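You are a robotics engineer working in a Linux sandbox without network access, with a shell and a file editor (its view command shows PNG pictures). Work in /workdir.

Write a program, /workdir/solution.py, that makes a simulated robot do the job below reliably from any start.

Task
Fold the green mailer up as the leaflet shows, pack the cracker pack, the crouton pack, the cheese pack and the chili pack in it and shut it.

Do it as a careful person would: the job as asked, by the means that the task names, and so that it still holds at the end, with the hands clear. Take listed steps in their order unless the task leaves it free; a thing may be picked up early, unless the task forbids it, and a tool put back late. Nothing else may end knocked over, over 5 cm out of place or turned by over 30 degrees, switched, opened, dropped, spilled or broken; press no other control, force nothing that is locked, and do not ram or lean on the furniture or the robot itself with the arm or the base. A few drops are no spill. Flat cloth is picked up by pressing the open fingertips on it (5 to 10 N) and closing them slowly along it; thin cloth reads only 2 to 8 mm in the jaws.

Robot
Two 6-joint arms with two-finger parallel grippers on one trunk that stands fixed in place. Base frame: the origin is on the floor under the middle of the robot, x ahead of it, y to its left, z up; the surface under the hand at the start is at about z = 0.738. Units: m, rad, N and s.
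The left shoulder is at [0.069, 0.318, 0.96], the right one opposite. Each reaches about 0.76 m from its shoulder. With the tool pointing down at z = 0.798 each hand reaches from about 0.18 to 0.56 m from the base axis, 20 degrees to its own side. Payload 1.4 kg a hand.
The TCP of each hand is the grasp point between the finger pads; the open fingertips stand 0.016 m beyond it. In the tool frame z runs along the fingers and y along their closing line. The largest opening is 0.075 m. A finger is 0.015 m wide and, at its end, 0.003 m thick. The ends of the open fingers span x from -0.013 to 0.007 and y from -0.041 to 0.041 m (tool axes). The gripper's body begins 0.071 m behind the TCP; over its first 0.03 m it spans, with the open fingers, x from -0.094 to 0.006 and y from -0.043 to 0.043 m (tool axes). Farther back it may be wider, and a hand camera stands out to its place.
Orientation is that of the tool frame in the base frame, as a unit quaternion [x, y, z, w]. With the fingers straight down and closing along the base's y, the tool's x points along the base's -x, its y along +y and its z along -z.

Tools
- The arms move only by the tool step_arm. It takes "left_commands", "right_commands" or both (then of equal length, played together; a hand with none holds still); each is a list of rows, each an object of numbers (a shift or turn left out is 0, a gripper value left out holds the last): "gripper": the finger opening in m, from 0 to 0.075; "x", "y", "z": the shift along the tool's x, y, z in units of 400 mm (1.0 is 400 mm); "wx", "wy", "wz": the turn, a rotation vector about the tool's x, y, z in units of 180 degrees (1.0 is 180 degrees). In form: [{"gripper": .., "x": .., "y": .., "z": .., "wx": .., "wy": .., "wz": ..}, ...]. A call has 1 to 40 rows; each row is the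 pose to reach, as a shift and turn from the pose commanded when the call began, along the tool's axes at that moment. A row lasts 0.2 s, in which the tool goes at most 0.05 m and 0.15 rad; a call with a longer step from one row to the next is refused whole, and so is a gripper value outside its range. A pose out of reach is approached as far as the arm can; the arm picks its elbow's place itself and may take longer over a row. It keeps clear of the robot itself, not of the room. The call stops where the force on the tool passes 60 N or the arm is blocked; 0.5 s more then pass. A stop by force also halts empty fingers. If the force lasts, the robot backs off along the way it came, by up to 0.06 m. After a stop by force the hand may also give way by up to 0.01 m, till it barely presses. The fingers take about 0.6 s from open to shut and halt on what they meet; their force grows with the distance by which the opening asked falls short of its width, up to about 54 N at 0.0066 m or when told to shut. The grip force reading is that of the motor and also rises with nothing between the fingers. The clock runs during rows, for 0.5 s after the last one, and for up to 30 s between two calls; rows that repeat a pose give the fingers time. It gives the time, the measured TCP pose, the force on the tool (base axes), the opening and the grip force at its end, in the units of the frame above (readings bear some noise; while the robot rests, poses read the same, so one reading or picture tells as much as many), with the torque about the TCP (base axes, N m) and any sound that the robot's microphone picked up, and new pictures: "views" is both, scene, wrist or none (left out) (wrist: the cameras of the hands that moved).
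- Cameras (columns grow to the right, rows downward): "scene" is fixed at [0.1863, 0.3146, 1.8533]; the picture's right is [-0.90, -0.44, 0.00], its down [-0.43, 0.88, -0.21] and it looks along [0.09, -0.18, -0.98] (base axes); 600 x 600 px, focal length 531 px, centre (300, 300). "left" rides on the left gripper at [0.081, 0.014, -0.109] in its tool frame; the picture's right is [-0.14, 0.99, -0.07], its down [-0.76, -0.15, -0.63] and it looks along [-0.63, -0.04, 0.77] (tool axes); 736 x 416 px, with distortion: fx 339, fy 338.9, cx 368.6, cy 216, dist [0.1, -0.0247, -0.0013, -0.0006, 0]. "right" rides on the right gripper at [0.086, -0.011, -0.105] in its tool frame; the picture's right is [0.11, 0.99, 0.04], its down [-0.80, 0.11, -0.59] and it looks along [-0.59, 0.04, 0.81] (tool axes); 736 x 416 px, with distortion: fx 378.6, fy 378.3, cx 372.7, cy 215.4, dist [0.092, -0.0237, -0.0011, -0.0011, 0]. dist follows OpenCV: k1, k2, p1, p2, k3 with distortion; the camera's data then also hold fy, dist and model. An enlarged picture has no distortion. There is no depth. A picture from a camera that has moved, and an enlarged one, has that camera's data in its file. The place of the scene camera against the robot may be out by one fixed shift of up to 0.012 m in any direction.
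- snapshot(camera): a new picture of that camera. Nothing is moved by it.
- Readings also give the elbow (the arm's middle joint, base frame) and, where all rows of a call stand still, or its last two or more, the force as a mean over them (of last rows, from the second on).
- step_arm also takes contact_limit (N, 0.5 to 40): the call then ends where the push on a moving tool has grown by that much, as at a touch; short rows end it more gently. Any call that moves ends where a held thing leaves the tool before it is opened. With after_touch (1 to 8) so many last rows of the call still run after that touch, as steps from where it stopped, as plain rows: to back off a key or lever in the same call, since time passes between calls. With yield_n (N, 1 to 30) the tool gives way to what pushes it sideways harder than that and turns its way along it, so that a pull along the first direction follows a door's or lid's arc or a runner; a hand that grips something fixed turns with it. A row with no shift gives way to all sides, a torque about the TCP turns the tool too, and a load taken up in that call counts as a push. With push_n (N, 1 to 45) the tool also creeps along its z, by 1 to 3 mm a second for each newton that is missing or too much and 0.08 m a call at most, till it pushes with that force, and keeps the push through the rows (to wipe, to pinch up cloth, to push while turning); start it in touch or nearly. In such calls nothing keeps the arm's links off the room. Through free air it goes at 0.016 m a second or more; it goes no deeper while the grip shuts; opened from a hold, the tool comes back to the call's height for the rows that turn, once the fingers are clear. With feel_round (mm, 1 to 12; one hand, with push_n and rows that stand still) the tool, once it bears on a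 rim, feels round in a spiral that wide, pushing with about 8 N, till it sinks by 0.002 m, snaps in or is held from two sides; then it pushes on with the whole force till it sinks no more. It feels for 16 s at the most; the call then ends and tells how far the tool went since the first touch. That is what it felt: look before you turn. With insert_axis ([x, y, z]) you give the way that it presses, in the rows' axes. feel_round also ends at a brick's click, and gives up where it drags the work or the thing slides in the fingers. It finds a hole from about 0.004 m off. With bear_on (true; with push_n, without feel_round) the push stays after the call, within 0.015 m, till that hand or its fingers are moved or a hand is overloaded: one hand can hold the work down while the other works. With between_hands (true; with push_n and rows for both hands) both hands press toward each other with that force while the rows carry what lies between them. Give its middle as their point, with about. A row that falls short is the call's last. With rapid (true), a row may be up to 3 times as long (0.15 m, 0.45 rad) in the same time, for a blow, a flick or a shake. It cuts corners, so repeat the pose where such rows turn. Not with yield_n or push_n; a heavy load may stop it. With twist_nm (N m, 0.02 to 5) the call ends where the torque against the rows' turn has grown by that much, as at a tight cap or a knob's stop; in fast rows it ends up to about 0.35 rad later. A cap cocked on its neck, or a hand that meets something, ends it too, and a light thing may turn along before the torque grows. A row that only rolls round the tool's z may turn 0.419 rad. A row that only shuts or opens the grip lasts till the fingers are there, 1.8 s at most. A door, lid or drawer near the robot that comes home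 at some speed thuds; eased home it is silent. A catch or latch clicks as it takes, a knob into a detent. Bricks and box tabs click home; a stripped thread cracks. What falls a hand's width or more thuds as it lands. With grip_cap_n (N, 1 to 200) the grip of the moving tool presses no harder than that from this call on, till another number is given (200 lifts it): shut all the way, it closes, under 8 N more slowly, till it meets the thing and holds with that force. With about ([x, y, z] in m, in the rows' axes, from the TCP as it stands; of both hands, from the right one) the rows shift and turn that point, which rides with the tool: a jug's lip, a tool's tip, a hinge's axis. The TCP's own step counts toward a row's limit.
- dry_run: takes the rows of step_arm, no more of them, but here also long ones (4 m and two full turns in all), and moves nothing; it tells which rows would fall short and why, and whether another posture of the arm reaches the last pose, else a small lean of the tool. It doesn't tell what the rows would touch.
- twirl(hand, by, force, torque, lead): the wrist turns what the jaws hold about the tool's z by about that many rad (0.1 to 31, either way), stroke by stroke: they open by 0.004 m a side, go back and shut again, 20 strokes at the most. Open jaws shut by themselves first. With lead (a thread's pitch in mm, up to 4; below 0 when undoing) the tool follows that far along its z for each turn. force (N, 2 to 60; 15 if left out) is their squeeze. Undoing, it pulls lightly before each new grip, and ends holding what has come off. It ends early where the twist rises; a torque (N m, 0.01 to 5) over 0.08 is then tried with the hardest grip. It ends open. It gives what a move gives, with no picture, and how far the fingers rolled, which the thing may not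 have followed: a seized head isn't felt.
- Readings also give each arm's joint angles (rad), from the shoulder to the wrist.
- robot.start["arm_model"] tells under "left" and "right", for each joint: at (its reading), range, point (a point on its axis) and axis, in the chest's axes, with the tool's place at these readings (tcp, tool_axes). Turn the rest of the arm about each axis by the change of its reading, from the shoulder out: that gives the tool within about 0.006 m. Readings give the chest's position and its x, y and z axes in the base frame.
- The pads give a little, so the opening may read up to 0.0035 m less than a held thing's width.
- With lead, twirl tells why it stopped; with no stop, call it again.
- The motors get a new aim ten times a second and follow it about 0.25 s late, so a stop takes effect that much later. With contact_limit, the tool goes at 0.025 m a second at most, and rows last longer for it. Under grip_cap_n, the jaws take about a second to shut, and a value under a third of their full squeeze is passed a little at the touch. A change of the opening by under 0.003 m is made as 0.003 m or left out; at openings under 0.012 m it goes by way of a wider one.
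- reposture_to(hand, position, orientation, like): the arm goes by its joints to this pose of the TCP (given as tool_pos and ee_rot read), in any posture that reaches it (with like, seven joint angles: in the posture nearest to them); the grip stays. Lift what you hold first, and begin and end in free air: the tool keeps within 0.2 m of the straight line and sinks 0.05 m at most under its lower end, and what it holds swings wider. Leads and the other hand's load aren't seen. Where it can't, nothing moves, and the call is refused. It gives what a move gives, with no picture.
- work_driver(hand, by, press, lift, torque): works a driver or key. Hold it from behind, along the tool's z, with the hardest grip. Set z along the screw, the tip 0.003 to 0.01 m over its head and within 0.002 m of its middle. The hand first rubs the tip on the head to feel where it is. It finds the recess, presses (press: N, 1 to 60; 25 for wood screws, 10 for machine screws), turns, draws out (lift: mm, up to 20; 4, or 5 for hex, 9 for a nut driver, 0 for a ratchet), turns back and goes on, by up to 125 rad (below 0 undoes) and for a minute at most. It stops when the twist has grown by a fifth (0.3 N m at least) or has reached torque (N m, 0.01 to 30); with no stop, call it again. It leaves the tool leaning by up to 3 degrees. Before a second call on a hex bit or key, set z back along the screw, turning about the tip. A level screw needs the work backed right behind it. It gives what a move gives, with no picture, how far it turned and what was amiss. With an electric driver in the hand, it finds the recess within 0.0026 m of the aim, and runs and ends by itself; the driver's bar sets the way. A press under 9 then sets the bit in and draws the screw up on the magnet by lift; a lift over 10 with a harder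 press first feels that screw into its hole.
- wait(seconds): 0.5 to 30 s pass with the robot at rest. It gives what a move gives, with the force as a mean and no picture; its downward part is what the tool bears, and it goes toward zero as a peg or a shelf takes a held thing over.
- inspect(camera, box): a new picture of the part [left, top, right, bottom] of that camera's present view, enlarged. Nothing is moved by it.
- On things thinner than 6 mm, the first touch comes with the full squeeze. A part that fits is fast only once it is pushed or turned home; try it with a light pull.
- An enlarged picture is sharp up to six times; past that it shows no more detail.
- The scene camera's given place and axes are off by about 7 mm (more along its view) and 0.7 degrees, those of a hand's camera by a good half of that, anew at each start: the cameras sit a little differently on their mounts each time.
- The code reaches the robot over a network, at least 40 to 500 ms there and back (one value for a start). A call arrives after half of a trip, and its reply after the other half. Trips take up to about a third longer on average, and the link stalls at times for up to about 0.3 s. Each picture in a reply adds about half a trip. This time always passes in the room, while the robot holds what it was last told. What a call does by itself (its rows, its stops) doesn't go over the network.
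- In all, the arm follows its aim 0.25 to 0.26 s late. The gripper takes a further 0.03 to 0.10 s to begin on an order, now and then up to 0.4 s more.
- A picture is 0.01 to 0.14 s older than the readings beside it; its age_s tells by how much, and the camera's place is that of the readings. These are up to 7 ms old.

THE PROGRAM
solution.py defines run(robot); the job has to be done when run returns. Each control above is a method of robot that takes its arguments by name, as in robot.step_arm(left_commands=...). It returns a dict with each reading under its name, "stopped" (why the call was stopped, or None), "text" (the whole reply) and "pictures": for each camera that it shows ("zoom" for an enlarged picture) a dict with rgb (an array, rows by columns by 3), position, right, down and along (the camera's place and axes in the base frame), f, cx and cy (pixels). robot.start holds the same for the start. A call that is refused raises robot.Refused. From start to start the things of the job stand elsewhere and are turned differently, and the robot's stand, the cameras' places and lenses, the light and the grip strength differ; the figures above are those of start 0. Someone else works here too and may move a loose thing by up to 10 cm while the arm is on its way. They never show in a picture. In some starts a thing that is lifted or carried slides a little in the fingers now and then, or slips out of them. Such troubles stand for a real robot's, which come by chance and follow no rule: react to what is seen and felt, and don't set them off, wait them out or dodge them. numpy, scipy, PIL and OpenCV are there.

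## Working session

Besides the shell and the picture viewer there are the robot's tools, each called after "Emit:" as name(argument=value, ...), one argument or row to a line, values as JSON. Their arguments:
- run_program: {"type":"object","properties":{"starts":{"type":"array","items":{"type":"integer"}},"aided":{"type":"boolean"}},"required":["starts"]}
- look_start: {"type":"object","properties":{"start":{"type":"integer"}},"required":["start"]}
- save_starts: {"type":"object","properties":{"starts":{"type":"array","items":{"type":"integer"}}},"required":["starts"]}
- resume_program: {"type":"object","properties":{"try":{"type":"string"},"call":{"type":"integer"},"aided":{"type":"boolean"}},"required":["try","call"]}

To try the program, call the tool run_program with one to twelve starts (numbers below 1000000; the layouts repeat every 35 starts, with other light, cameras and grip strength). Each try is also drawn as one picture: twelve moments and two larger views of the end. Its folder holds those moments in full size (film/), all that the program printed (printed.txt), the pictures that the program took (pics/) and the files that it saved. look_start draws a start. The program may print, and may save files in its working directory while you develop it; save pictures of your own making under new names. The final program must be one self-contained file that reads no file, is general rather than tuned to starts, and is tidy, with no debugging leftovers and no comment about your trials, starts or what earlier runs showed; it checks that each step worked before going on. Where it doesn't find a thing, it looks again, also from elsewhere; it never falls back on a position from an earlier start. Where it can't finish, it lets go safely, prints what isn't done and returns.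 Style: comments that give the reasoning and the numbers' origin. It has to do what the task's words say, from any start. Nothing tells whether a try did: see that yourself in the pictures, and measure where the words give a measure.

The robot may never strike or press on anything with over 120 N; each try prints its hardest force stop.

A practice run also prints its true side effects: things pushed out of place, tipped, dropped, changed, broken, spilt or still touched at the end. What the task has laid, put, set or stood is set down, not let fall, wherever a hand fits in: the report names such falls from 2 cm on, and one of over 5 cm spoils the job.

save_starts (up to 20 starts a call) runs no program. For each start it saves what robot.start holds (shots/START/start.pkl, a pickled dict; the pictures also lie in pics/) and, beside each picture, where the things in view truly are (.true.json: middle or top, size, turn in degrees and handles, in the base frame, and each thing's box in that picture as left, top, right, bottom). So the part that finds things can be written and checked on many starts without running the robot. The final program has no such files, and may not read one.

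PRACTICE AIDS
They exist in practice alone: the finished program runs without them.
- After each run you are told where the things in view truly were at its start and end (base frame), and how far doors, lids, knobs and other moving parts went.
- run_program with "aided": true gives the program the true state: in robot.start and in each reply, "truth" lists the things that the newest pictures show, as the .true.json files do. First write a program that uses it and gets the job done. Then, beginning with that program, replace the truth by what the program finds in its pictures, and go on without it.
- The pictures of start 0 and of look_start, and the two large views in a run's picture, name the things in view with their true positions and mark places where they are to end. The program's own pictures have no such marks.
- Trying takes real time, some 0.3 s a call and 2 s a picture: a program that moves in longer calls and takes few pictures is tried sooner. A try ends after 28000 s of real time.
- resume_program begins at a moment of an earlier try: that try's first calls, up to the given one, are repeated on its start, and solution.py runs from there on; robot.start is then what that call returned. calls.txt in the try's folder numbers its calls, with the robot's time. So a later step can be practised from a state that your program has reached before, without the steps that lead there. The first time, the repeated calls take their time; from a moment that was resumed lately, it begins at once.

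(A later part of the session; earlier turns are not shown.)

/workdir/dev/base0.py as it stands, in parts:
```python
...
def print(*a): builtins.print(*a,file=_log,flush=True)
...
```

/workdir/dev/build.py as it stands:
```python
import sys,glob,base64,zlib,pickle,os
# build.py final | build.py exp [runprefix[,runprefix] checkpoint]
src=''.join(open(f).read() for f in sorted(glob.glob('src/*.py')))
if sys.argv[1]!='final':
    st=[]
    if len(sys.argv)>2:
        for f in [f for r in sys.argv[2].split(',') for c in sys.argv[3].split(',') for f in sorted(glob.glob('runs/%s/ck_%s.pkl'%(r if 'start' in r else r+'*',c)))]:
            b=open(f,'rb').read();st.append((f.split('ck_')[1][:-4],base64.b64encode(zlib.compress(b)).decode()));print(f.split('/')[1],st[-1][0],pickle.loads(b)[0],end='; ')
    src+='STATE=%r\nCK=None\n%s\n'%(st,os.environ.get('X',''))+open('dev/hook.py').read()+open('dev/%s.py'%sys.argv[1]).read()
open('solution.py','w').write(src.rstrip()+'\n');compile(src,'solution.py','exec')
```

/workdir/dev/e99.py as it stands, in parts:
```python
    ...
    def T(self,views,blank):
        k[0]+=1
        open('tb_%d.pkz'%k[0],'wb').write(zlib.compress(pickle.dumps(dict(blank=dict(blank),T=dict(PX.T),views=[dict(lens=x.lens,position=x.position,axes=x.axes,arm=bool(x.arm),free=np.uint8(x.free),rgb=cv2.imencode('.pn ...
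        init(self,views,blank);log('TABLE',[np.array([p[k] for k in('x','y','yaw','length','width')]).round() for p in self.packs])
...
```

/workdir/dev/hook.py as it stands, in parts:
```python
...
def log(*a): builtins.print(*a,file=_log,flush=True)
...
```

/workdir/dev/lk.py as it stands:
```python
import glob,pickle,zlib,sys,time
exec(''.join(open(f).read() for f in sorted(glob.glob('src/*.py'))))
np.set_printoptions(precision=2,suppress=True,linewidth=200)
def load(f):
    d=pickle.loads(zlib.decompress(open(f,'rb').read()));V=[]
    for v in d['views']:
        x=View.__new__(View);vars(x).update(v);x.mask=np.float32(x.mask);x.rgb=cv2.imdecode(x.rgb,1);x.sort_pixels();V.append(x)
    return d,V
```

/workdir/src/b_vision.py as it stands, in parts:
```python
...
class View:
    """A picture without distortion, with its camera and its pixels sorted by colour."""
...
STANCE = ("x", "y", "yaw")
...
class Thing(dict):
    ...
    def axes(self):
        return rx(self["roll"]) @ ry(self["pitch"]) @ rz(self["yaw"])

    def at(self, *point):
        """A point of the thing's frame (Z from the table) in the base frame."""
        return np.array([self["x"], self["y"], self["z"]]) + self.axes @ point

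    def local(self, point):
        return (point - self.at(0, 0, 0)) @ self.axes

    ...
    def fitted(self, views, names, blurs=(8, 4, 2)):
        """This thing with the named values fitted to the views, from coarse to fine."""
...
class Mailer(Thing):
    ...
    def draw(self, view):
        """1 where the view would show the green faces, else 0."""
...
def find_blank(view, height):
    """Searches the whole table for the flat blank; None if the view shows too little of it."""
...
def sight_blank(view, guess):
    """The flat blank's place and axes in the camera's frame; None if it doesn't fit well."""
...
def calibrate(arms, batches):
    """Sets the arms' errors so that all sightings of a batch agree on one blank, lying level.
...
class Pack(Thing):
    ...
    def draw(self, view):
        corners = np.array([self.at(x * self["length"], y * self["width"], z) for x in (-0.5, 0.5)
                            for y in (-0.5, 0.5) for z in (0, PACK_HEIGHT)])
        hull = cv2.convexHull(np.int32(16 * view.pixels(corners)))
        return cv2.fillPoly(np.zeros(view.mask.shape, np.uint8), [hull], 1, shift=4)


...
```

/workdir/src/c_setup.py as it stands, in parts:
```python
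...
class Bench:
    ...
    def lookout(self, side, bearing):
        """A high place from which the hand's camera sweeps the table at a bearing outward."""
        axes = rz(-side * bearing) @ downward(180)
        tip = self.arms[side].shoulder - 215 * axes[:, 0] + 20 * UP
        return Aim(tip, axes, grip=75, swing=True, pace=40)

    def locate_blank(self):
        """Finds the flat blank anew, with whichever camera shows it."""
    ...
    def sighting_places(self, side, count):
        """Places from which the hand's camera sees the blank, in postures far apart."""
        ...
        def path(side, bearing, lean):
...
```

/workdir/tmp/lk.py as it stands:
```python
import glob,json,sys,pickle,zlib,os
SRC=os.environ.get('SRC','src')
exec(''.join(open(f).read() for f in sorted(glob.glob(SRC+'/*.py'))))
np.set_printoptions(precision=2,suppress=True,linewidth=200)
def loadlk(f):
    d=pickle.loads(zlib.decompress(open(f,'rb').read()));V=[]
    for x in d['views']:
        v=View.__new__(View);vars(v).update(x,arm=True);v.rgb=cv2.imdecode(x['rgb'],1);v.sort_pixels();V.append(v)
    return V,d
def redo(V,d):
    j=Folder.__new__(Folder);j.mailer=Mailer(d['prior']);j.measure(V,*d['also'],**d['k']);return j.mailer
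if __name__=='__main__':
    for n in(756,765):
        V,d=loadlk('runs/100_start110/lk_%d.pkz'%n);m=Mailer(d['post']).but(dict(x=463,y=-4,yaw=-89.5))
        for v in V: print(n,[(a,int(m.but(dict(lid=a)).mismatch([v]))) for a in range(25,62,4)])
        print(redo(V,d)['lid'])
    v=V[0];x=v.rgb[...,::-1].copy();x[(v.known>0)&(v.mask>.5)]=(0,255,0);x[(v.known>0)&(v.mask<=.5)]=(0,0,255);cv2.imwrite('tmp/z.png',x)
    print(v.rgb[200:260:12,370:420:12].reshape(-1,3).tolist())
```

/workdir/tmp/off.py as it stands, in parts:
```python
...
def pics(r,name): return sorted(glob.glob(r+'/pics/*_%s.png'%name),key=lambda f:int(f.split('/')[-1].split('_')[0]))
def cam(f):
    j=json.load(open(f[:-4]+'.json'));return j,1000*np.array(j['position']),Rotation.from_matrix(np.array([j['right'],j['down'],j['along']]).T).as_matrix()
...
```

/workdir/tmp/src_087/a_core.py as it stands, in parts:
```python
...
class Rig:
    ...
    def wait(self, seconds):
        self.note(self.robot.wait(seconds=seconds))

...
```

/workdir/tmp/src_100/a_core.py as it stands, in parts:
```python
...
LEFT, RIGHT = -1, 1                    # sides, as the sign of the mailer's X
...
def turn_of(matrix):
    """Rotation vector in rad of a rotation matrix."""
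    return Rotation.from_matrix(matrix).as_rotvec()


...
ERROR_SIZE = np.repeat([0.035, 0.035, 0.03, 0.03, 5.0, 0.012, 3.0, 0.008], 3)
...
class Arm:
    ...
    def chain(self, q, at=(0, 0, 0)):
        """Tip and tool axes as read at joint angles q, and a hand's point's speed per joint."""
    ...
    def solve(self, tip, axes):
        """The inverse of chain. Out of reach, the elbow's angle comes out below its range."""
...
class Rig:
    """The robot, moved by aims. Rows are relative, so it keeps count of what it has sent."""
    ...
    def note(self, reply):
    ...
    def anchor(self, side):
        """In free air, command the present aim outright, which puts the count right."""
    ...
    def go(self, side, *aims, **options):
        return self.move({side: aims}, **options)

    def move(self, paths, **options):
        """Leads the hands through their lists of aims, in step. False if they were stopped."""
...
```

```bash
cd /workdir && cat > tmp/t47.py <<'E'
import sys,time;sys.path.insert(0,'tmp')
from off import *
np.set_printoptions(precision=1)
def calviews(run,s):
    r='runs/%s_start%s'%(run,s);st=pickle.load(open('shots/%s/start.pkl'%s,'rb'))
    class R: start=st
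    g=Rig(R);views=[]
    for side,a in g.arms.items():
        tip,ax,_=a.chain(a.read);F=pics(r,a.name);_,p,Rm=cam(F[0]);rel=((p-tip)@ax,ax.T@Rm)
        for f in F[1:9]:
            j,p,Rm=cam(f);ax=Rm@rel[1].T;a.read=a.solve(p-ax@rel[0],ax);j['rgb']=cv2.imread(f)[...,::-1];views.append(View(j,a))
    f=pics(r,'scene')[1];j=cam(f)[0];j['rgb']=cv2.imread(f)[...,::-1];v=View(j);m=find_blank(v,738).fitted([v],STANCE)
    return g,views,m
if __name__=='__main__':
  for s in sys.argv[2:]:
    g,views,m=calviews(sys.argv[1],s)
    for _ in range(3):
        S=[(v,sight_blank(v,m)) for v in views];batch=[(v,*s) for v,s in S if s];m=calibrate(list(g.arms.values()),[batch]);print(len(batch),{k:round(float(x),1) for k,x in m.items()})
        print(np.array([np.linalg.norm(m.local(v.position+v.axes@s[0])) if s else -1 for v,s in S]))
    print(np.array([np.degrees(np.linalg.norm(turn_of(m.axes.T@v.axes@s[1]))) if s else -1 for v,s in S]))
    for a in g.arms.values(): print(a.error/ERROR_SIZE)
E
python3 tmp/t47.py 100 111 114
```

```text
16 {'x': 354.4, 'y': 218.5, 'z': 743.9, 'yaw': -66.0}
[ 1.7  2.2  0.8  1.4  1.3  1.3  0.9  2.  10.2  1.3  1.9 12.9 15.4  4.2  1.6  5.6]
16 {'x': 353.8, 'y': 218.3, 'z': 745.2, 'yaw': -65.9}
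[ 1.3  2.2  0.9  1.4  1.1  1.6  1.1  1.9 10.1  1.5  1.8 13.1 15.4  4.2  1.7  5.6]
16 {'x': 353.3, 'y': 219.5, 'z': 744.9, 'yaw': -66.0}
[ 1.6  1.7  0.9  1.4  1.1  1.1  1.   2.2  9.9  1.4  2.  13.5 15.6  4.1  1.9  5.1]
[0.2 0.3 0.1 0.2 0.2 0.2 0.2 0.2 0.4 0.2 0.1 0.4 0.7 0.2 0.3 0.3]
[-0.3 -0.   0.4  0.2  0.   0.7 -0.  -0.2  0.3  0.7  0.3  0.3 -0.1 -0.2  0.4 -0.  -0.7 -0.1 -0.2  0.2 -0.2  1.1  0.1  0.1]
[-0.1  0.1 -0.1  2.9  1.1 -2.1 -0.   0.6 -1.3 -1.5  0.2  0.1  0.1  0.2 -0.4 -0.1 -1.4 -0.  -0.7  0.3  2.1 -0.8  0.2 -0.6]
16 {'x': 374.4, 'y': 162.5, 'z': 732.1, 'yaw': -98.6}
[1.4 5.2 3.8 3.6 1.  2.2 2.1 1.9 0.7 1.5 1.3 0.8 0.4 0.9 1.  1.9]
16 {'x': 374.6, 'y': 161.6, 'z': 732.2, 'yaw': -98.6}
[1.2 4.8 4.2 3.3 0.9 1.9 1.6 2.1 0.8 1.3 1.2 0.9 0.3 0.8 0.9 2. ]
16 {'x': 374.0, 'y': 161.9, 'z': 732.3, 'yaw': -98.7}
[1.4 5.3 3.8 3.3 1.1 1.9 1.7 2.  0.8 1.5 1.3 0.7 0.3 1.  1.1 2.1]
[0.2 0.3 0.2 0.2 0.4 0.3 0.3 0.3 0.1 0.2 0.1 0.1 0.3 0.3 0.1 0.1]
[ 1.1 -0.3  0.2  3.5 -0.7  0.5 -0.   0.8  0.1 -0.3  1.2  0.1  0.5 -0.8 -0.3  1.1 -0.4  0.4 -1.3 -0.3  3.9 -0.1  0.4  0.2]
[ 1.1  0.3 -0.1 -0.2  0.4 -0.3 -0.   0.3 -0.4  0.8  0.2  0.4 -0.5  0.8  0.3 -0.1 -1.   0.4  0.3 -0.7 -0.4  0.4 -0.8  0.2]
```

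```bash
cd /workdir && sed -i 's/def calviews(run,s):/def calviews(run,s,k=int(os.environ.get("K",0))):/; s/F\[1:9\]/F[1+8*k:9+8*k]/' tmp/t47.py && K=1 python3 tmp/t47.py 100 111 | tail -5; cat > tmp/t48.py <<'E'
import sys;sys.path.insert(0,'tmp')
from t47 import *
for k in(0,1):
    g,views,m=calviews('100','111',k)
    for _ in range(2):
        S=[(v,sight_blank(v,m)) for v in views];batch=[(v,*s) for v,s in S if s];m=calibrate(list(g.arms.values()),[batch])
    ims=[]
    for v,s in S[8:]:
        print(np.degrees(v.given[0]).round(),(v.position+v.axes@s[0]-m.at(0,0,0)),np.degrees(turn_of(v.axes@s[1]@m.axes.T)))
        dr=m.draw(v);x=v.rgb[...,::-1].copy();x[(dr==1)&(v.mask<.5)&(v.known>0)]=(0,0,255);x[(dr==0)&(v.mask>.5)&(v.known>0)]=(255,0,0);ims.append(cv2.resize(x,None,fx=.5,fy=.5,interpolation=3))
    if k==0: cv2.imwrite('tmp/z.png',np.vstack([np.hstack(ims[:4]),np.hstack(ims[4:])]))
E
python3 tmp/t48.py
```

```text
16 {'x': 353.5, 'y': 219.7, 'z': 744.7, 'yaw': -65.6}
[ 1.1  0.9  0.9  1.   0.6  0.6  1.9  1.3  5.6  2.2  1.6  0.9  1.4 13.7  2.8  1.7]
[0.2 0.2 0.3 0.2 0.2 0.2 0.2 0.1 0.3 0.3 0.2 0.2 0.2 0.7 0.1 0.2]
[-0.3  0.   0.5  0.2  0.   0.5 -0.  -0.2 -0.1  1.3  0.7  0.1 -0.1 -0.2  0.2  0.1 -1.2 -0.1 -0.2  0.3 -0.2  1.3  0.1  0. ]
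[-0.2  0.1  0.1  2.5  1.  -2.3  0.   0.4 -0.7 -1.   0.1  0.   0.1  0.2 -0.2 -0.3 -1.3 -0.1 -0.9 -0.1  2.  -0.5  0.1 -0.5]
[  56.   57.   35.   67.    8. -100.] [ 9.5 -3.3 -0.9] [ 0.  -0.2 -0.3]
[  51.   28.   90.   30.    1. -100.] [-1.4  0.4  0.2] [0.1 0.1 0.1]
[ 70.  46.  81.  20.  32. -66.] [-1.4  1.1 -0. ] [ 0.1  0.  -0. ]
[53. 63. 33. 63. -8. 12.] [13.1 -0.5  0.7] [-0.3 -0.3 -0.5]
[ 37.  61.  29.  80. -40.  39.] [15.2 -2.2  1.3] [-0.1  0.1 -0.7]
[ 46.  49.  59.  53. -34.  56.] [-3.9  1.2 -1. ] [-0.2  0.1  0.2]
[ 44.  31.  95.  25. -30.  63.] [-1.1  1.1 -0.7] [0. 0. 0.]
[ 35. -27. 123.  58. -19. -33.] [-3.7 -3.6  2.2] [-0.1 -0.   0.2]
[ 55.  52.  41.  60.   5. -96.] [ 5.4 -0.8 -0.6] [-0.1 -0.1 -0.2]
[ 52.  31.  87.  31. -10. -65.] [-1.9  2.  -0.4] [ 0.4  0.2 -0. ]
[ 70.  43.  85.  15.  30. -61.] [-0.6  1.1 -0.1] [-0.  0. -0.]
[71. 58. 37. 65. 12. -6.] [ 0.4 -0.3 -0.1] [-0.  -0.   0.1]
[ 49.  53.  63.  33. -33.  41.] [-1.5  0.7  2.3] [-0.6  0.1 -0.1]
[ 36.  56.  37.  72. -43.  42.] [13.7 -1.5  0.1] [ 0.4 -0.2 -0.5]
[ 43.  27. 100.  20. -32.  68.] [-2.2 -0.2 -2.3] [ 0.2 -0.1  0.1]
[ 35. -25. 121.  54. -21. -28.] [-1.8 -2.5  1.5] [-0.   0.1  0.1]
```

View /workdir/tmp/z.png

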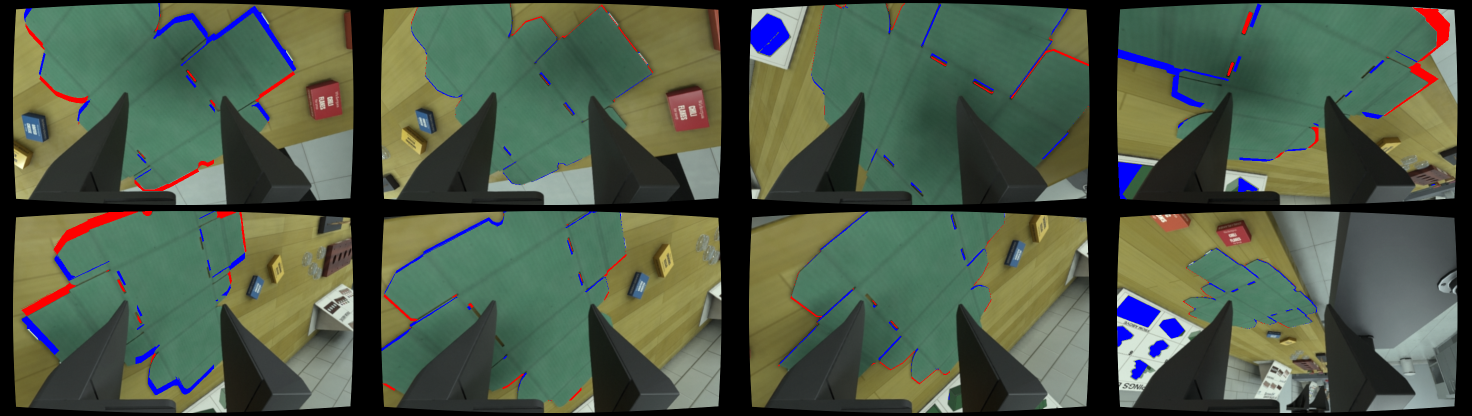

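```bash
cd /workdir && cat > dev/e101.py <<'E'
def main(job):
    g=job.rig;g.move({side:[job.lookout(side,15)] for side in job.arms})
    for s in job.arms: g.anchor(s)
    job.locate_blank();g.go(LEFT,job.lookout(LEFT,45));a=job.arms[RIGHT];out=[]
    for aim in job.sighting_places(RIGHT,7):
        g.go(RIGHT,aim,aim)
        for k in range(2):
            r=PX.last;q=np.delete(r['right_joint angles'],2);p=PX.snapshot(camera='right')['pictures']['right'];v=View(p,a);s=sight_blank(v,job.mailer)
            tip,ax,_=a.chain(a.read)
            log(np.degrees(a.read).round(),'dq',np.degrees(q-a.read),'j3 %.3f'%r['right_joint angles'][2],'chest',1000*np.array(r['chest position']),'cam',(1000*np.array(p['position'])-tip)@ax,'blank',v.position+v.axes@s[0])
            if k==0: g.note(PX.wait(seconds=1.5))
E
python3 dev/build.py e101
```

```text
(no output)
```

Emit:
run_program(
  starts=[111],
  aided=true,
)

```text
start 111: the program ran to its end; ended at 48 s after 33 calls; force stops 0; side effects: none; picture: runs/103_start111/film.png
truly, at the start (base frame, m): green mailer middle [0.36, 0.224, 0.745], turned -65.0 degrees; cracker pack middle [0.341, 0.625, 0.753], turned -138.0 degrees; green mailer inside top [0.364, 0.225, 0.747], turned -65.0 degrees; crouton pack middle [0.45, -0.117, 0.753], turned 95.0 degrees; cheese pack middle [0.394, 0.522, 0.752], turned 158.0 degrees; chili pack middle [0.35, -0.047, 0.752], turned -174.0 degrees; green mailer right front ear middle [0.33, 0.067, 0.745], turned to -0.0 degrees (shut 90.0, open 0.0); green mailer left inner wall middle [0.273, 0.408, 0.745], turned to 0.0 degrees (shut 90.0, open 0.0); green mailer left wall top middle [0.288, 0.377, 0.745], turned to 0.0 degrees (shut 90.0, open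 0.0); green mailer right wall top middle [0.432, 0.07, 0.745], turned to 0.0 degrees (shut 90.0, open 0.0); green mailer right inner wall middle [0.447, 0.039, 0.745], turned to 0.0 degrees (shut 90.0, open 0.0); green mailer right outer wall middle [0.418, 0.102, 0.745], turned to 0.0 degrees (shut 90.0, open 0.0); green mailer left outer wall middle [0.302, 0.346, 0.745], turned to 0.0 degrees (shut 90.0, open 0.0); green mailer left back ear middle [0.39, 0.38, 0.745], turned to 0.0 degrees (shut 90.0, open 0.0); green mailer front wall middle [0.274, 0.183, 0.745], turned to 0.0 degrees (shut 90.0, open 0.0); green mailer left front ear middle [0.22, 0.3, 0.745], turned to -0.0 degrees (shut 90.0, open 0.0)
truly, at the end (base frame, m): green mailer middle [0.36, 0.224, 0.745], turned -65.0 degrees; cracker pack middle [0.341, 0.625, 0.753], turned -138.0 degrees; green mailer inside top [0.364, 0.225, 0.747], turned -65.0 degrees; crouton pack middle [0.45, -0.117, 0.753], turned 95.0 degrees; cheese pack middle [0.394, 0.522, 0.752], turned 158.0 degrees; chili pack middle [0.35, -0.047, 0.752], turned -174.0 degrees; green mailer right front ear middle [0.33, 0.067, 0.745], turned to -0.0 degrees (shut 90.0, open 0.0); green mailer right outer wall middle [0.418, 0.102, 0.745], turned to 0.0 degrees (shut 90.0, open 0.0); green mailer front wall middle [0.274, 0.183, 0.745], turned to 0.0 degrees (shut 90.0, open 0.0); green mailer right wall top middle [0.432, 0.07, 0.745], turned to 0.0 degrees (shut 90.0, open 0.0); green mailer right inner wall middle [0.447, 0.039, 0.745], turned to 0.0 degrees (shut 90.0, open 0.0); green mailer right back ear middle [0.5, 0.148, 0.745], turned to 0.0 degrees (shut 90.0, open 0.0); green mailer back wall middle [0.447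, 0.264, 0.745], turned to -0.0 degrees (shut 90.0, open 0.0); green mailer left inner wall middle [0.273, 0.408, 0.745], turned to 0.0 degrees (shut 90.0, open 0.0); green mailer left front ear middle [0.22, 0.3, 0.745], turned to -0.0 degrees (shut 90.0, open 0.0); green mailer left wall top middle [0.288, 0.377, 0.745], turned to 0.0 degrees (shut 90.0, open 0.0)
truly, parts that move: green mailer right front ear turns from 90 (shut) to 0 (open) degrees: -0 at the start, -0 to -0 on the way, -0 at the end; green mailer left inner wall turns from 90 (shut) to 0 (open) degrees: 0 at the start, 0 to 0 on the way, 0 at the end; green mailer left wall top turns from 90 (shut) to 0 (open) degrees: 0 at the start, 0 to 0 on the way, 0 at the end; green mailer right wall top turns from 90 (shut) to 0 (open) degrees: 0 at the start, 0 to 0 on the way, 0 at the end; green mailer right inner wall turns from 90 (shut) to 0 (open) degrees: 0 at the start, 0 to 0 on the way, 0 at the end; green mailer right outer wall turns from 90 (shut) to 0 (open) degrees: 0 at the start, 0 to 0 on the way, 0 at the end; green mailer left outer wall turns from 90 (shut) to 0 (open) degrees: 0 at the start, 0 to 0 on the way, 0 at the end; green mailer left back ear turns from 90 (shut) to 0 (open) degrees: 0 at the start, 0 to 0 on the way, 0 at the end
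```

```bash
cd /workdir && cat runs/101_start111/log.txt | sed 's/  */ /g' | cut -c1-200
```

```text
cat: runs/101_start111/log.txt: No such file or directory
```

```bash
cd /workdir && cat runs/103_start111/log.txt | sed 's/  */ /g' | cut -c1-200; ls runs | tail -4
```

```text
[ 55. 56. 35. 66. 8. -101.] dq [-0.1 0. -0. 0.1 89.9 -0. ] j3 0.000 chest [ -0.1 -0. 960. ] cam [ 84. -8.4 -122.2] blank [369.3 261.6 768.9]
[ 55. 56. 35. 66. 8. -101.] dq [-0.1 -0. 0. -0.1 89.9 -0. ] j3 0.000 chest [ -0.1 -0. 960. ] cam [ 84. -8.4 -122.1] blank [369.4 261.8 769. ]
[ 51. 28. 90. 29. 1. -100.] dq [-0. 0. 0. 0. 90. -0.] j3 0.000 chest [ -0.1 -0. 960. ] cam [ 83.6 -8.7 -122.3] blank [358. 256.1 778.2]
[ 51. 28. 90. 29. 1. -100.] dq [ 0.1 0. -0.1 0.1 90. 0. ] j3 0.000 chest [ -0.1 -0. 960. ] cam [ 83.6 -8.7 -122.5] blank [357.5 256.3 778.2]
[ 70. 46. 81. 20. 32. -65.] dq [ 0. 0.1 0.1 -0.1 90. -0. ] j3 0.000 chest [ -0.1 -0. 960. ] cam [ 83.6 -8.4 -122.3] blank [343.6 252.3 766.4]
[ 70. 46. 81. 20. 32. -66.] dq [-0. 0.1 -0.1 0.1 90. 0. ] j3 0.000 chest [ -0.1 -0. 960. ] cam [ 83.4 -8.7 -122.4] blank [343. 252.5 763. ]
[53. 62. 37. 61. -8. 12.] dq [ 0. 0. 0. 0. 90.1 0.1] j3 0.000 chest [ -0.1 -0. 960. ] cam [ 83.6 -8.5 -122.5] blank [370.1 249.4 764.7]
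[53. 62. 37. 61. -8. 12.] dq [ 0. 0. 0. 0. 90.1 0.1] j3 0.000 chest [ -0.1 -0. 960. ] cam [ 83.6 -8.5 -122.5] blank [370.1 249.4 764.9]
[ 37. 61. 29. 81. -40. 39.] dq [-0. 0.4 -0.7 0.6 90. -0.1] j3 0.000 chest [ -0.1 -0. 960. ] cam [ 83.7 -8.4 -122.4] blank [384.2 241.6 764.1]
[ 37. 61. 29. 81. -40. 39.] dq [-0. 0.4 -0.7 0.6 90. -0.1] j3 0.000 chest [ -0.1 -0. 960. ] cam [ 83.7 -8.4 -122.4] blank [384.1 241.4 765.2]
[ 46. 49. 60. 52. -34. 56.] dq [-0. -0. -0. 0.1 90.1 0.1] j3 0.000 chest [ -0.1 -0. 960. ] cam [ 84.3 -8. -121.7] blank [354.5 242.5 763.3]
[ 46. 49. 60. 52. -34. 56.] dq [-0. 0.1 -0.1 0.1 90. -0. ] j3 0.000 chest [ -0.1 -0. 960. ] cam [ 83.6 -8.5 -122.2] blank [354.4 242.5 763.3]
[ 44. 31. 96. 24. -30. 63.] dq [ 0. -0. -0. 0.1 90. -0. ] j3 0.000 chest [ -0.1 -0. 960. ] cam [ 83.8 -8.4 -122.4] blank [355.1 240.3 770.1]
[ 44. 31. 96. 24. -30. 63.] dq [-0. 0. -0. 0. 89.9 0.1] j3 0.000 chest [ -0.1 -0. 960. ] cam [ 83.4 -8.3 -122.3] blank [356.9 240.9 766.2]
real 45 cpu 5 MB 149
100_start122
100_start123
100_start85
103_start111
```

```bash
cd /workdir && ls && wc -l src/*.py && cat src/a_core.py
```

```text
dev
pics
runs
shots
solution.py
src
start0
tmp
   336 src/a_core.py
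   495 src/b_vision.py
   526 src/c_setup.py
   502 src/d_fold.py
    73 src/e_pack.py
   241 src/f_shut.py
  2173 total
"""Folds the green mailer, packs the four packs in it and shuts it.

Lengths are in mm, forces in N and angles in degrees (joint angles in rad).
"""
import re
from contextlib import suppress
from copy import copy
from dataclasses import dataclass, replace
from functools import partial
from itertools import product

import cv2
import numpy as np
from scipy.optimize import least_squares
from scipy.spatial.transform import Rotation

LEFT, RIGHT = -1, 1                    # sides, as the sign of the mailer's X
SIDE_NAME = {LEFT: "left", RIGHT: "right"}
UP = np.array([0.0, 0.0, 1.0])


class Trouble(Exception):
    """A step can't be brought to its end."""


def turn(vector):
    """Rotation matrix of a rotation vector in rad."""
    return cv2.Rodrigues(np.array(vector, float))[0]


def turn_of(matrix):
    """Rotation vector in rad of a rotation matrix."""
    return Rotation.from_matrix(matrix).as_rotvec()


def rx(angle):
    return turn([np.radians(angle), 0, 0])


def ry(angle):
    return turn([0, np.radians(angle), 0])


def rz(angle):
    return turn([0, 0, np.radians(angle)])


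def cos(angle):
    return np.cos(np.radians(angle))


def sin(angle):
    return np.sin(np.radians(angle))


def heading(vector):
    return np.degrees(np.arctan2(vector[1], vector[0]))


def wrap(angle, period=360):
    return (angle + period / 2) % period - period / 2


def downward(camera_heading):
    """Tool axes with the fingers straight down and the camera's side at this heading."""
    return rz(camera_heading) @ np.diag([1.0, -1.0, -1.0])


# ---------------------------------------------------------------- the arms

# Link lengths and joint ranges as in robot.start["arm_model"], the ranges less 2 degrees.
SHOULDER_OUT, UPPER_ARM, FOREARM, WRIST_LINK, ELBOW_BEND = 20.0, 264.0, 252.3, 74.0, 0.2402
WRIST_TO_TIP = np.array([44.0, 0.0, 182.2])
TCP_TO_TIP = np.array([0.0, 0.0, 16.0])
RAIL = np.array([6.0, 0.0, -87.0])     # the edge of the rail that the fingers run on, from the tip
JOINT_LOW = np.array([-2.5, -1.536, 0.33, -1.536, -1.536, -2.059])
JOINT_HIGH = np.array([2.5, 2.059, 3.054, 1.536, 1.536, 2.059])
# The joints act as springs toward their command (N mm per rad: motor torque over lag), so
# a force at the fingertips is made by commanding the joints that much past where they are.
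JOINT_SPRING = np.array([78.0, 75.0, 75.0, 10.5, 10.5, 10.5]) * 1000
# What the readings leave out, with its likely size: the joints' zeros, their flex per metre
# of lever under the hand's weight, and the shift and turn of the shoulder and of the camera.
ERROR_SIZE = np.repeat([0.035, 0.035, 0.03, 0.03, 5.0, 0.012, 3.0, 0.008], 3)


def hand_shape(opening, margin):
    """Corners of the two fingers, their rail, the wrist and the camera: tool axes, from the tip."""
    def solid(*cuts):
        return np.array([(x, y, z + margin) for z, left, right, near, far in cuts
                         for x in (left - margin, right + margin)
                         for y in (near - margin, far + margin)])

    inner = opening / 2
    finger = solid((0, -5, 6, inner, inner + 3), (-70, -93, 6, inner, inner + 23),
                   (-87, -93, 6, inner, inner + 23))
    return (finger, finger * (1, -1, 1), solid((-87, -97, 6, -43, 43), (-104, -97, 6, -43, 43)),
            solid((-104, -73, -15, -29, 29), (-150, -104, 16, -60, 60), (-250, -104, 16, -60, 60)),
            solid((-105, 65, 100, -20, 20), (-140, 65, 100, -20, 20)))


@dataclass
class Aim:
    """Where the middle of the fingertips shall be, and the force they shall exert there."""
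    tip: np.ndarray
    axes: np.ndarray
    force: np.ndarray = (0.0, 0.0, 0.0)
    grip: float = 0.0                  # opening
    pace: float = 30.0                 # travel per row of 0.2 s
    swing: bool = False                # go evenly by the joints, not in a straight line
    at: np.ndarray = (0.0, 0.0, 0.0)   # where on the hand the force acts, if not at the tips

    def shifted(self, by, **changes):
        return replace(self, tip=self.tip + by, **changes)


class Arm:
    """Kinematics of one arm, both as the readings have it and as it truly stands."""

    def __init__(self, side):
        self.side, self.name = side, SIDE_NAME[side]
        self.shoulder = np.array([60.0, -300.0 * side, 960.0])
        self.error, self.trim = np.zeros(len(ERROR_SIZE)), np.zeros(6)
        self.read = self.width = self.squeeze = None
        self.sent = self.aim = self.adrift = self.lost_at = None

    def chain(self, q, at=(0, 0, 0)):
        """Tip and tool axes as read at joint angles q, and a hand's point's speed per joint."""
        plane = turn([0, 0, q[0]])
        place = self.shoulder + plane[:, 0] * SHOULDER_OUT
        pivots, spindles = [self.shoulder], [UP] + [plane[:, 1]] * 3
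        for length, pitch in ((UPPER_ARM, q[1]), (FOREARM, q[1] + q[2] - ELBOW_BEND),
                              (WRIST_LINK, sum(q[1:4]))):
            pivots.append(place)
            place = place + length * (plane[:, 0] * np.sin(pitch) + UP * np.cos(pitch))
        wrist = plane @ turn([0, sum(q[1:4]), 0]) @ turn([q[4], 0, 0])
        axes = wrist @ turn([0, 0, q[5]])
        tip = place + axes @ WRIST_TO_TIP
        spindles += [wrist[:, 0], wrist[:, 2]]
        return tip, axes, np.cross(spindles, tip + axes @ at - np.array(pivots + [place, place]))

    def solve(self, tip, axes):
        """The inverse of chain. Out of reach, the elbow's angle comes out below its range."""
        wrist = tip - axes @ WRIST_TO_TIP - self.shoulder
        bearing = np.arctan2(wrist[1], wrist[0])
        local = turn([0, 0, -bearing]) @ axes
        pitch = np.arctan2(local[0, 2], local[2, 2]) % (2 * np.pi)
        out = np.hypot(*wrist[:2]) - SHOULDER_OUT - WRIST_LINK * np.sin(pitch)
        up = wrist[2] - WRIST_LINK * np.cos(pitch)
        stretch = (out ** 2 + up ** 2 - UPPER_ARM ** 2 - FOREARM ** 2) / (2 * UPPER_ARM * FOREARM)
        bend = np.arccos(np.clip(stretch, -1, 1))
        lift = np.arctan2(out, up) - np.arctan2(FOREARM * np.sin(bend),
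                                                UPPER_ARM + FOREARM * np.cos(bend))
        elbow = bend + ELBOW_BEND
        return np.array([bearing, lift, elbow, pitch - lift - elbow,
                         -np.arcsin(np.clip(local[1, 2], -1, 1)),
                         np.arctan2(local[1, 0], local[1, 1])])

    def slack(self, q):
        """How far the joints truly stand from their readings q."""
        return self.error[:6] - self.error[6:12] * self.chain(q)[2][:, 2] / 1000

    def place(self, q=None):
        """True tip and tool axes at the readings q (the latest if left out)."""
        q = self.read if q is None else q
        tip, axes, _ = self.chain(q + self.slack(q))
        lean = turn(self.error[15:18])
        return self.shoulder + self.error[12:15] + lean @ (tip - self.shoulder), lean @ axes

    def camera(self, q, position, axes):
        """True place and axes of the hand's camera from those that its picture gives."""
        read_tip, read_axes, _ = self.chain(q)
        tip, tool = self.place(q)
        return (tip + tool @ ((position - read_tip) @ read_axes + self.error[18:21]),
                tool @ turn(self.error[21:24]) @ read_axes.T @ axes)

    def command(self, aim):
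        """Joint angles to command for an aim."""
        lean = turn(self.error[15:18])
        q = self.solve(self.shoulder + (aim.tip - self.shoulder - self.error[12:15]) @ lean,
                       lean.T @ aim.axes)
        return (q - self.slack(q - self.error[:6]) + self.trim
                + self.chain(q, aim.at)[2] @ aim.force / JOINT_SPRING)

    def margin(self, *aims):
        """The least room (rad) that these aims leave to the end of a joint's range."""
        q = np.array([self.command(aim) for aim in aims])
        return min((q - JOINT_LOW).min(), (JOINT_HIGH - q).min())

    def digging(self, aim, way):
        """How much harder the tip bears down for each N that holds it back on this way. As on a
        shovel, friction jams it on the table once this passes 1."""
        speeds = self.chain(self.command(aim))[2]
        force = np.linalg.solve(speeds.T / JOINT_SPRING @ speeds, way)
        return -force[2] / (force @ way)

    def rows_to(self, aim):
        """How many rows the way from the present aim to this one takes."""
        q0, q1 = self.command(self.aim), self.command(aim)
        (tip0, axes0, _), (tip1, axes1, _) = self.chain(q0), self.chain(q1)
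        angle = max(np.linalg.norm(turn_of(axes0.T @ axes1)), np.abs(q1 - q0).max() / 1.5)
        return int(max(np.linalg.norm(tip1 - tip0) / aim.pace, angle / 0.12)) + 1

    def between(self, aim, share):
        """The TCP pose to send at this share of the way from the present aim to this one."""
        old = self.aim
        if aim.swing:
            q = (1 - share) * self.command(old) + share * self.command(aim)
        else:
            q = self.command(Aim(old.tip + share * (aim.tip - old.tip),
                                 old.axes @ turn(share * turn_of(old.axes.T @ aim.axes)),
                                 old.force + share * np.subtract(aim.force, old.force),
                                 at=old.at + share * np.subtract(aim.at, old.at)))
        tip, axes, _ = self.chain(np.clip(q, JOINT_LOW, JOINT_HIGH))
        return tip - axes @ TCP_TO_TIP, axes


class Rig:
    """The robot, moved by aims. Rows are relative, so it keeps count of what it has sent."""

    def __init__(self, robot):
        self.robot = robot
        self.arms = {side: Arm(side) for side in (LEFT, RIGHT)}
        self.clicks = 0
        self.note(robot.start)
        for arm in self.arms.values():
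            self.adopt(arm)

    def note(self, reply):
        self.clicks += str(reply.get("heard")).count("click")
        for arm in self.arms.values():
            axes = Rotation.from_quat(reply[arm.name + "_ee_rot"]).as_matrix()
            tip = 1000 * np.array(reply[arm.name + "_tool_pos"]) + axes @ TCP_TO_TIP
            arm.read, arm.width = arm.solve(tip, axes), 1000 * reply[arm.name + "_width"]
            arm.squeeze = reply[arm.name + "_grasp_force"]
        return reply

    @staticmethod
    def adopt(arm, q=None):
        """Takes the joint angles q, or else those at which the arm stands, as its command."""
        arm.aim = Aim(*arm.place(q), grip=arm.aim.grip if arm.aim else arm.width)
        arm.trim *= 0
        arm.sent, arm.adrift = arm.between(arm.aim, 1), True

    def anchor(self, side):
        """In free air, command the present aim outright, which puts the count right."""
        arm = self.arms[side]
        try:
            if arm.adrift:
                self.note(self.robot.reposture_to(
                    hand=arm.name, position=(arm.sent[0] / 1000).tolist(),
                    orientation=Rotation.from_matrix(arm.sent[1]).as_quat().tolist()))
            arm.adrift = False
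        except self.robot.Refused:
            pass

    def restore(self, side):
        """Takes up again the aim, and with it the push, that a stop has wiped out."""
        arm = self.arms[side]
        aims, trim = {hand: [other.aim] for hand, other in self.arms.items()}, arm.trim.copy()
        self.adopt(arm)
        self.anchor(side)
        arm.trim = trim
        self.move(aims)

    def settle(self, side):
        """Friction and weight leave a free hand up to 7 mm off its aim; this trims that out."""
        arm = self.arms[side]
        for _ in range(3):
            if np.linalg.norm(arm.place()[0] - arm.aim.tip) < 1.5:
                break
            arm.trim = np.clip(arm.command(arm.aim) - arm.read, -0.025, 0.025)
            self.go(side, arm.aim)

    def go(self, side, *aims, **options):
        return self.move({side: aims}, **options)

    def move(self, paths, **options):
        """Leads the hands through their lists of aims, in step. False if they were stopped."""
        arms = [self.arms[side] for side in paths]
        track, stages = [[(*arm.sent, arm.aim.grip) for arm in arms]], [0]
        for i in range(max(map(len, paths.values()))):
            pairs = [(arm, paths[arm.side][min(i, len(paths[arm.side]) - 1)]) for arm in arms]
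            for arm, aim in pairs:
                arm.trim *= not aim.swing
            least = max(arm.rows_to(aim) for arm, aim in pairs)
            for count in range(least, 4 * least + 4):
                leg = [[(*arm.between(aim, k / count), aim.grip) for arm, aim in pairs]
                       for k in range(1, count + 1)]
                # A row may go 50 mm and 0.15 rad.
                if all(np.linalg.norm(b[0] - a[0]) < 48 and np.trace(a[1].T @ b[1]) > 2.979
                       for old, new in zip(track[-1:] + leg, leg) for a, b in zip(old, new)):
                    break
            else:
                raise Trouble("an arm has no smooth way to where it is needed")
            track += leg
            stages += [i] * count
            for arm, aim in pairs:
                arm.aim = replace(aim, swing=False)
        for first in range(1, len(track), 40):
            commands = {}
            for arm, poses in zip(arms, zip(*track[first:first + 40])):
                start, frame = arm.sent
                commands[arm.name + "_commands"] = [
                    dict(zip(("x", "y", "z", "wx", "wy", "wz", "gripper"), map(float, (
                        *(tcp - start) @ frame / 400, *turn_of(frame.T @ axes) / np.pi,
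                        np.clip(grip, 0, 75) / 1000)))) for tcp, axes, grip in poses]
                arm.sent = poses[-1][:2]
            reply = self.note(self.robot.step_arm(**commands, **options))
            # After a stop the command is where the arm stands, also that of an arm at rest; after
            # a row that would meet the robot itself, it is about that row.
            short = re.search(r"out of reach[^:]*: rows? (\d+)", reply["text"])
            if short or reply["stopped"]:
                for arm, (tcp, axes, _) in zip(arms, track[first + int(short[1]) - 2 if short else 0]):
                    self.adopt(arm, short and arm.solve(tcp + axes @ TCP_TO_TIP, axes))
                    self.anchor(arm.side)
                for side in self.arms.keys() - paths.keys() if reply["stopped"] else ():
                    self.restore(side)
                # The robot stops where it loses a thing, or where a panel slides off one finger.
                row = re.search(r"stopped in row (\d+).*left the tool", reply["text"])
                if not row:
                    return False
                for arm in arms:
                    arm.lost_at = arm.place()[0]
                stage = stages[first + int(row[1]) - 1]
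                return self.move({side: path[stage:] or path[-1:] for side, path in paths.items()},
                                 **options)
        return True

    def view(self, side):
        arm = self.arms[side]
        return View(self.robot.snapshot(camera=arm.name)["pictures"][arm.name], arm)

    def overview(self):
        return View(self.robot.snapshot(camera="scene")["pictures"]["scene"])
```

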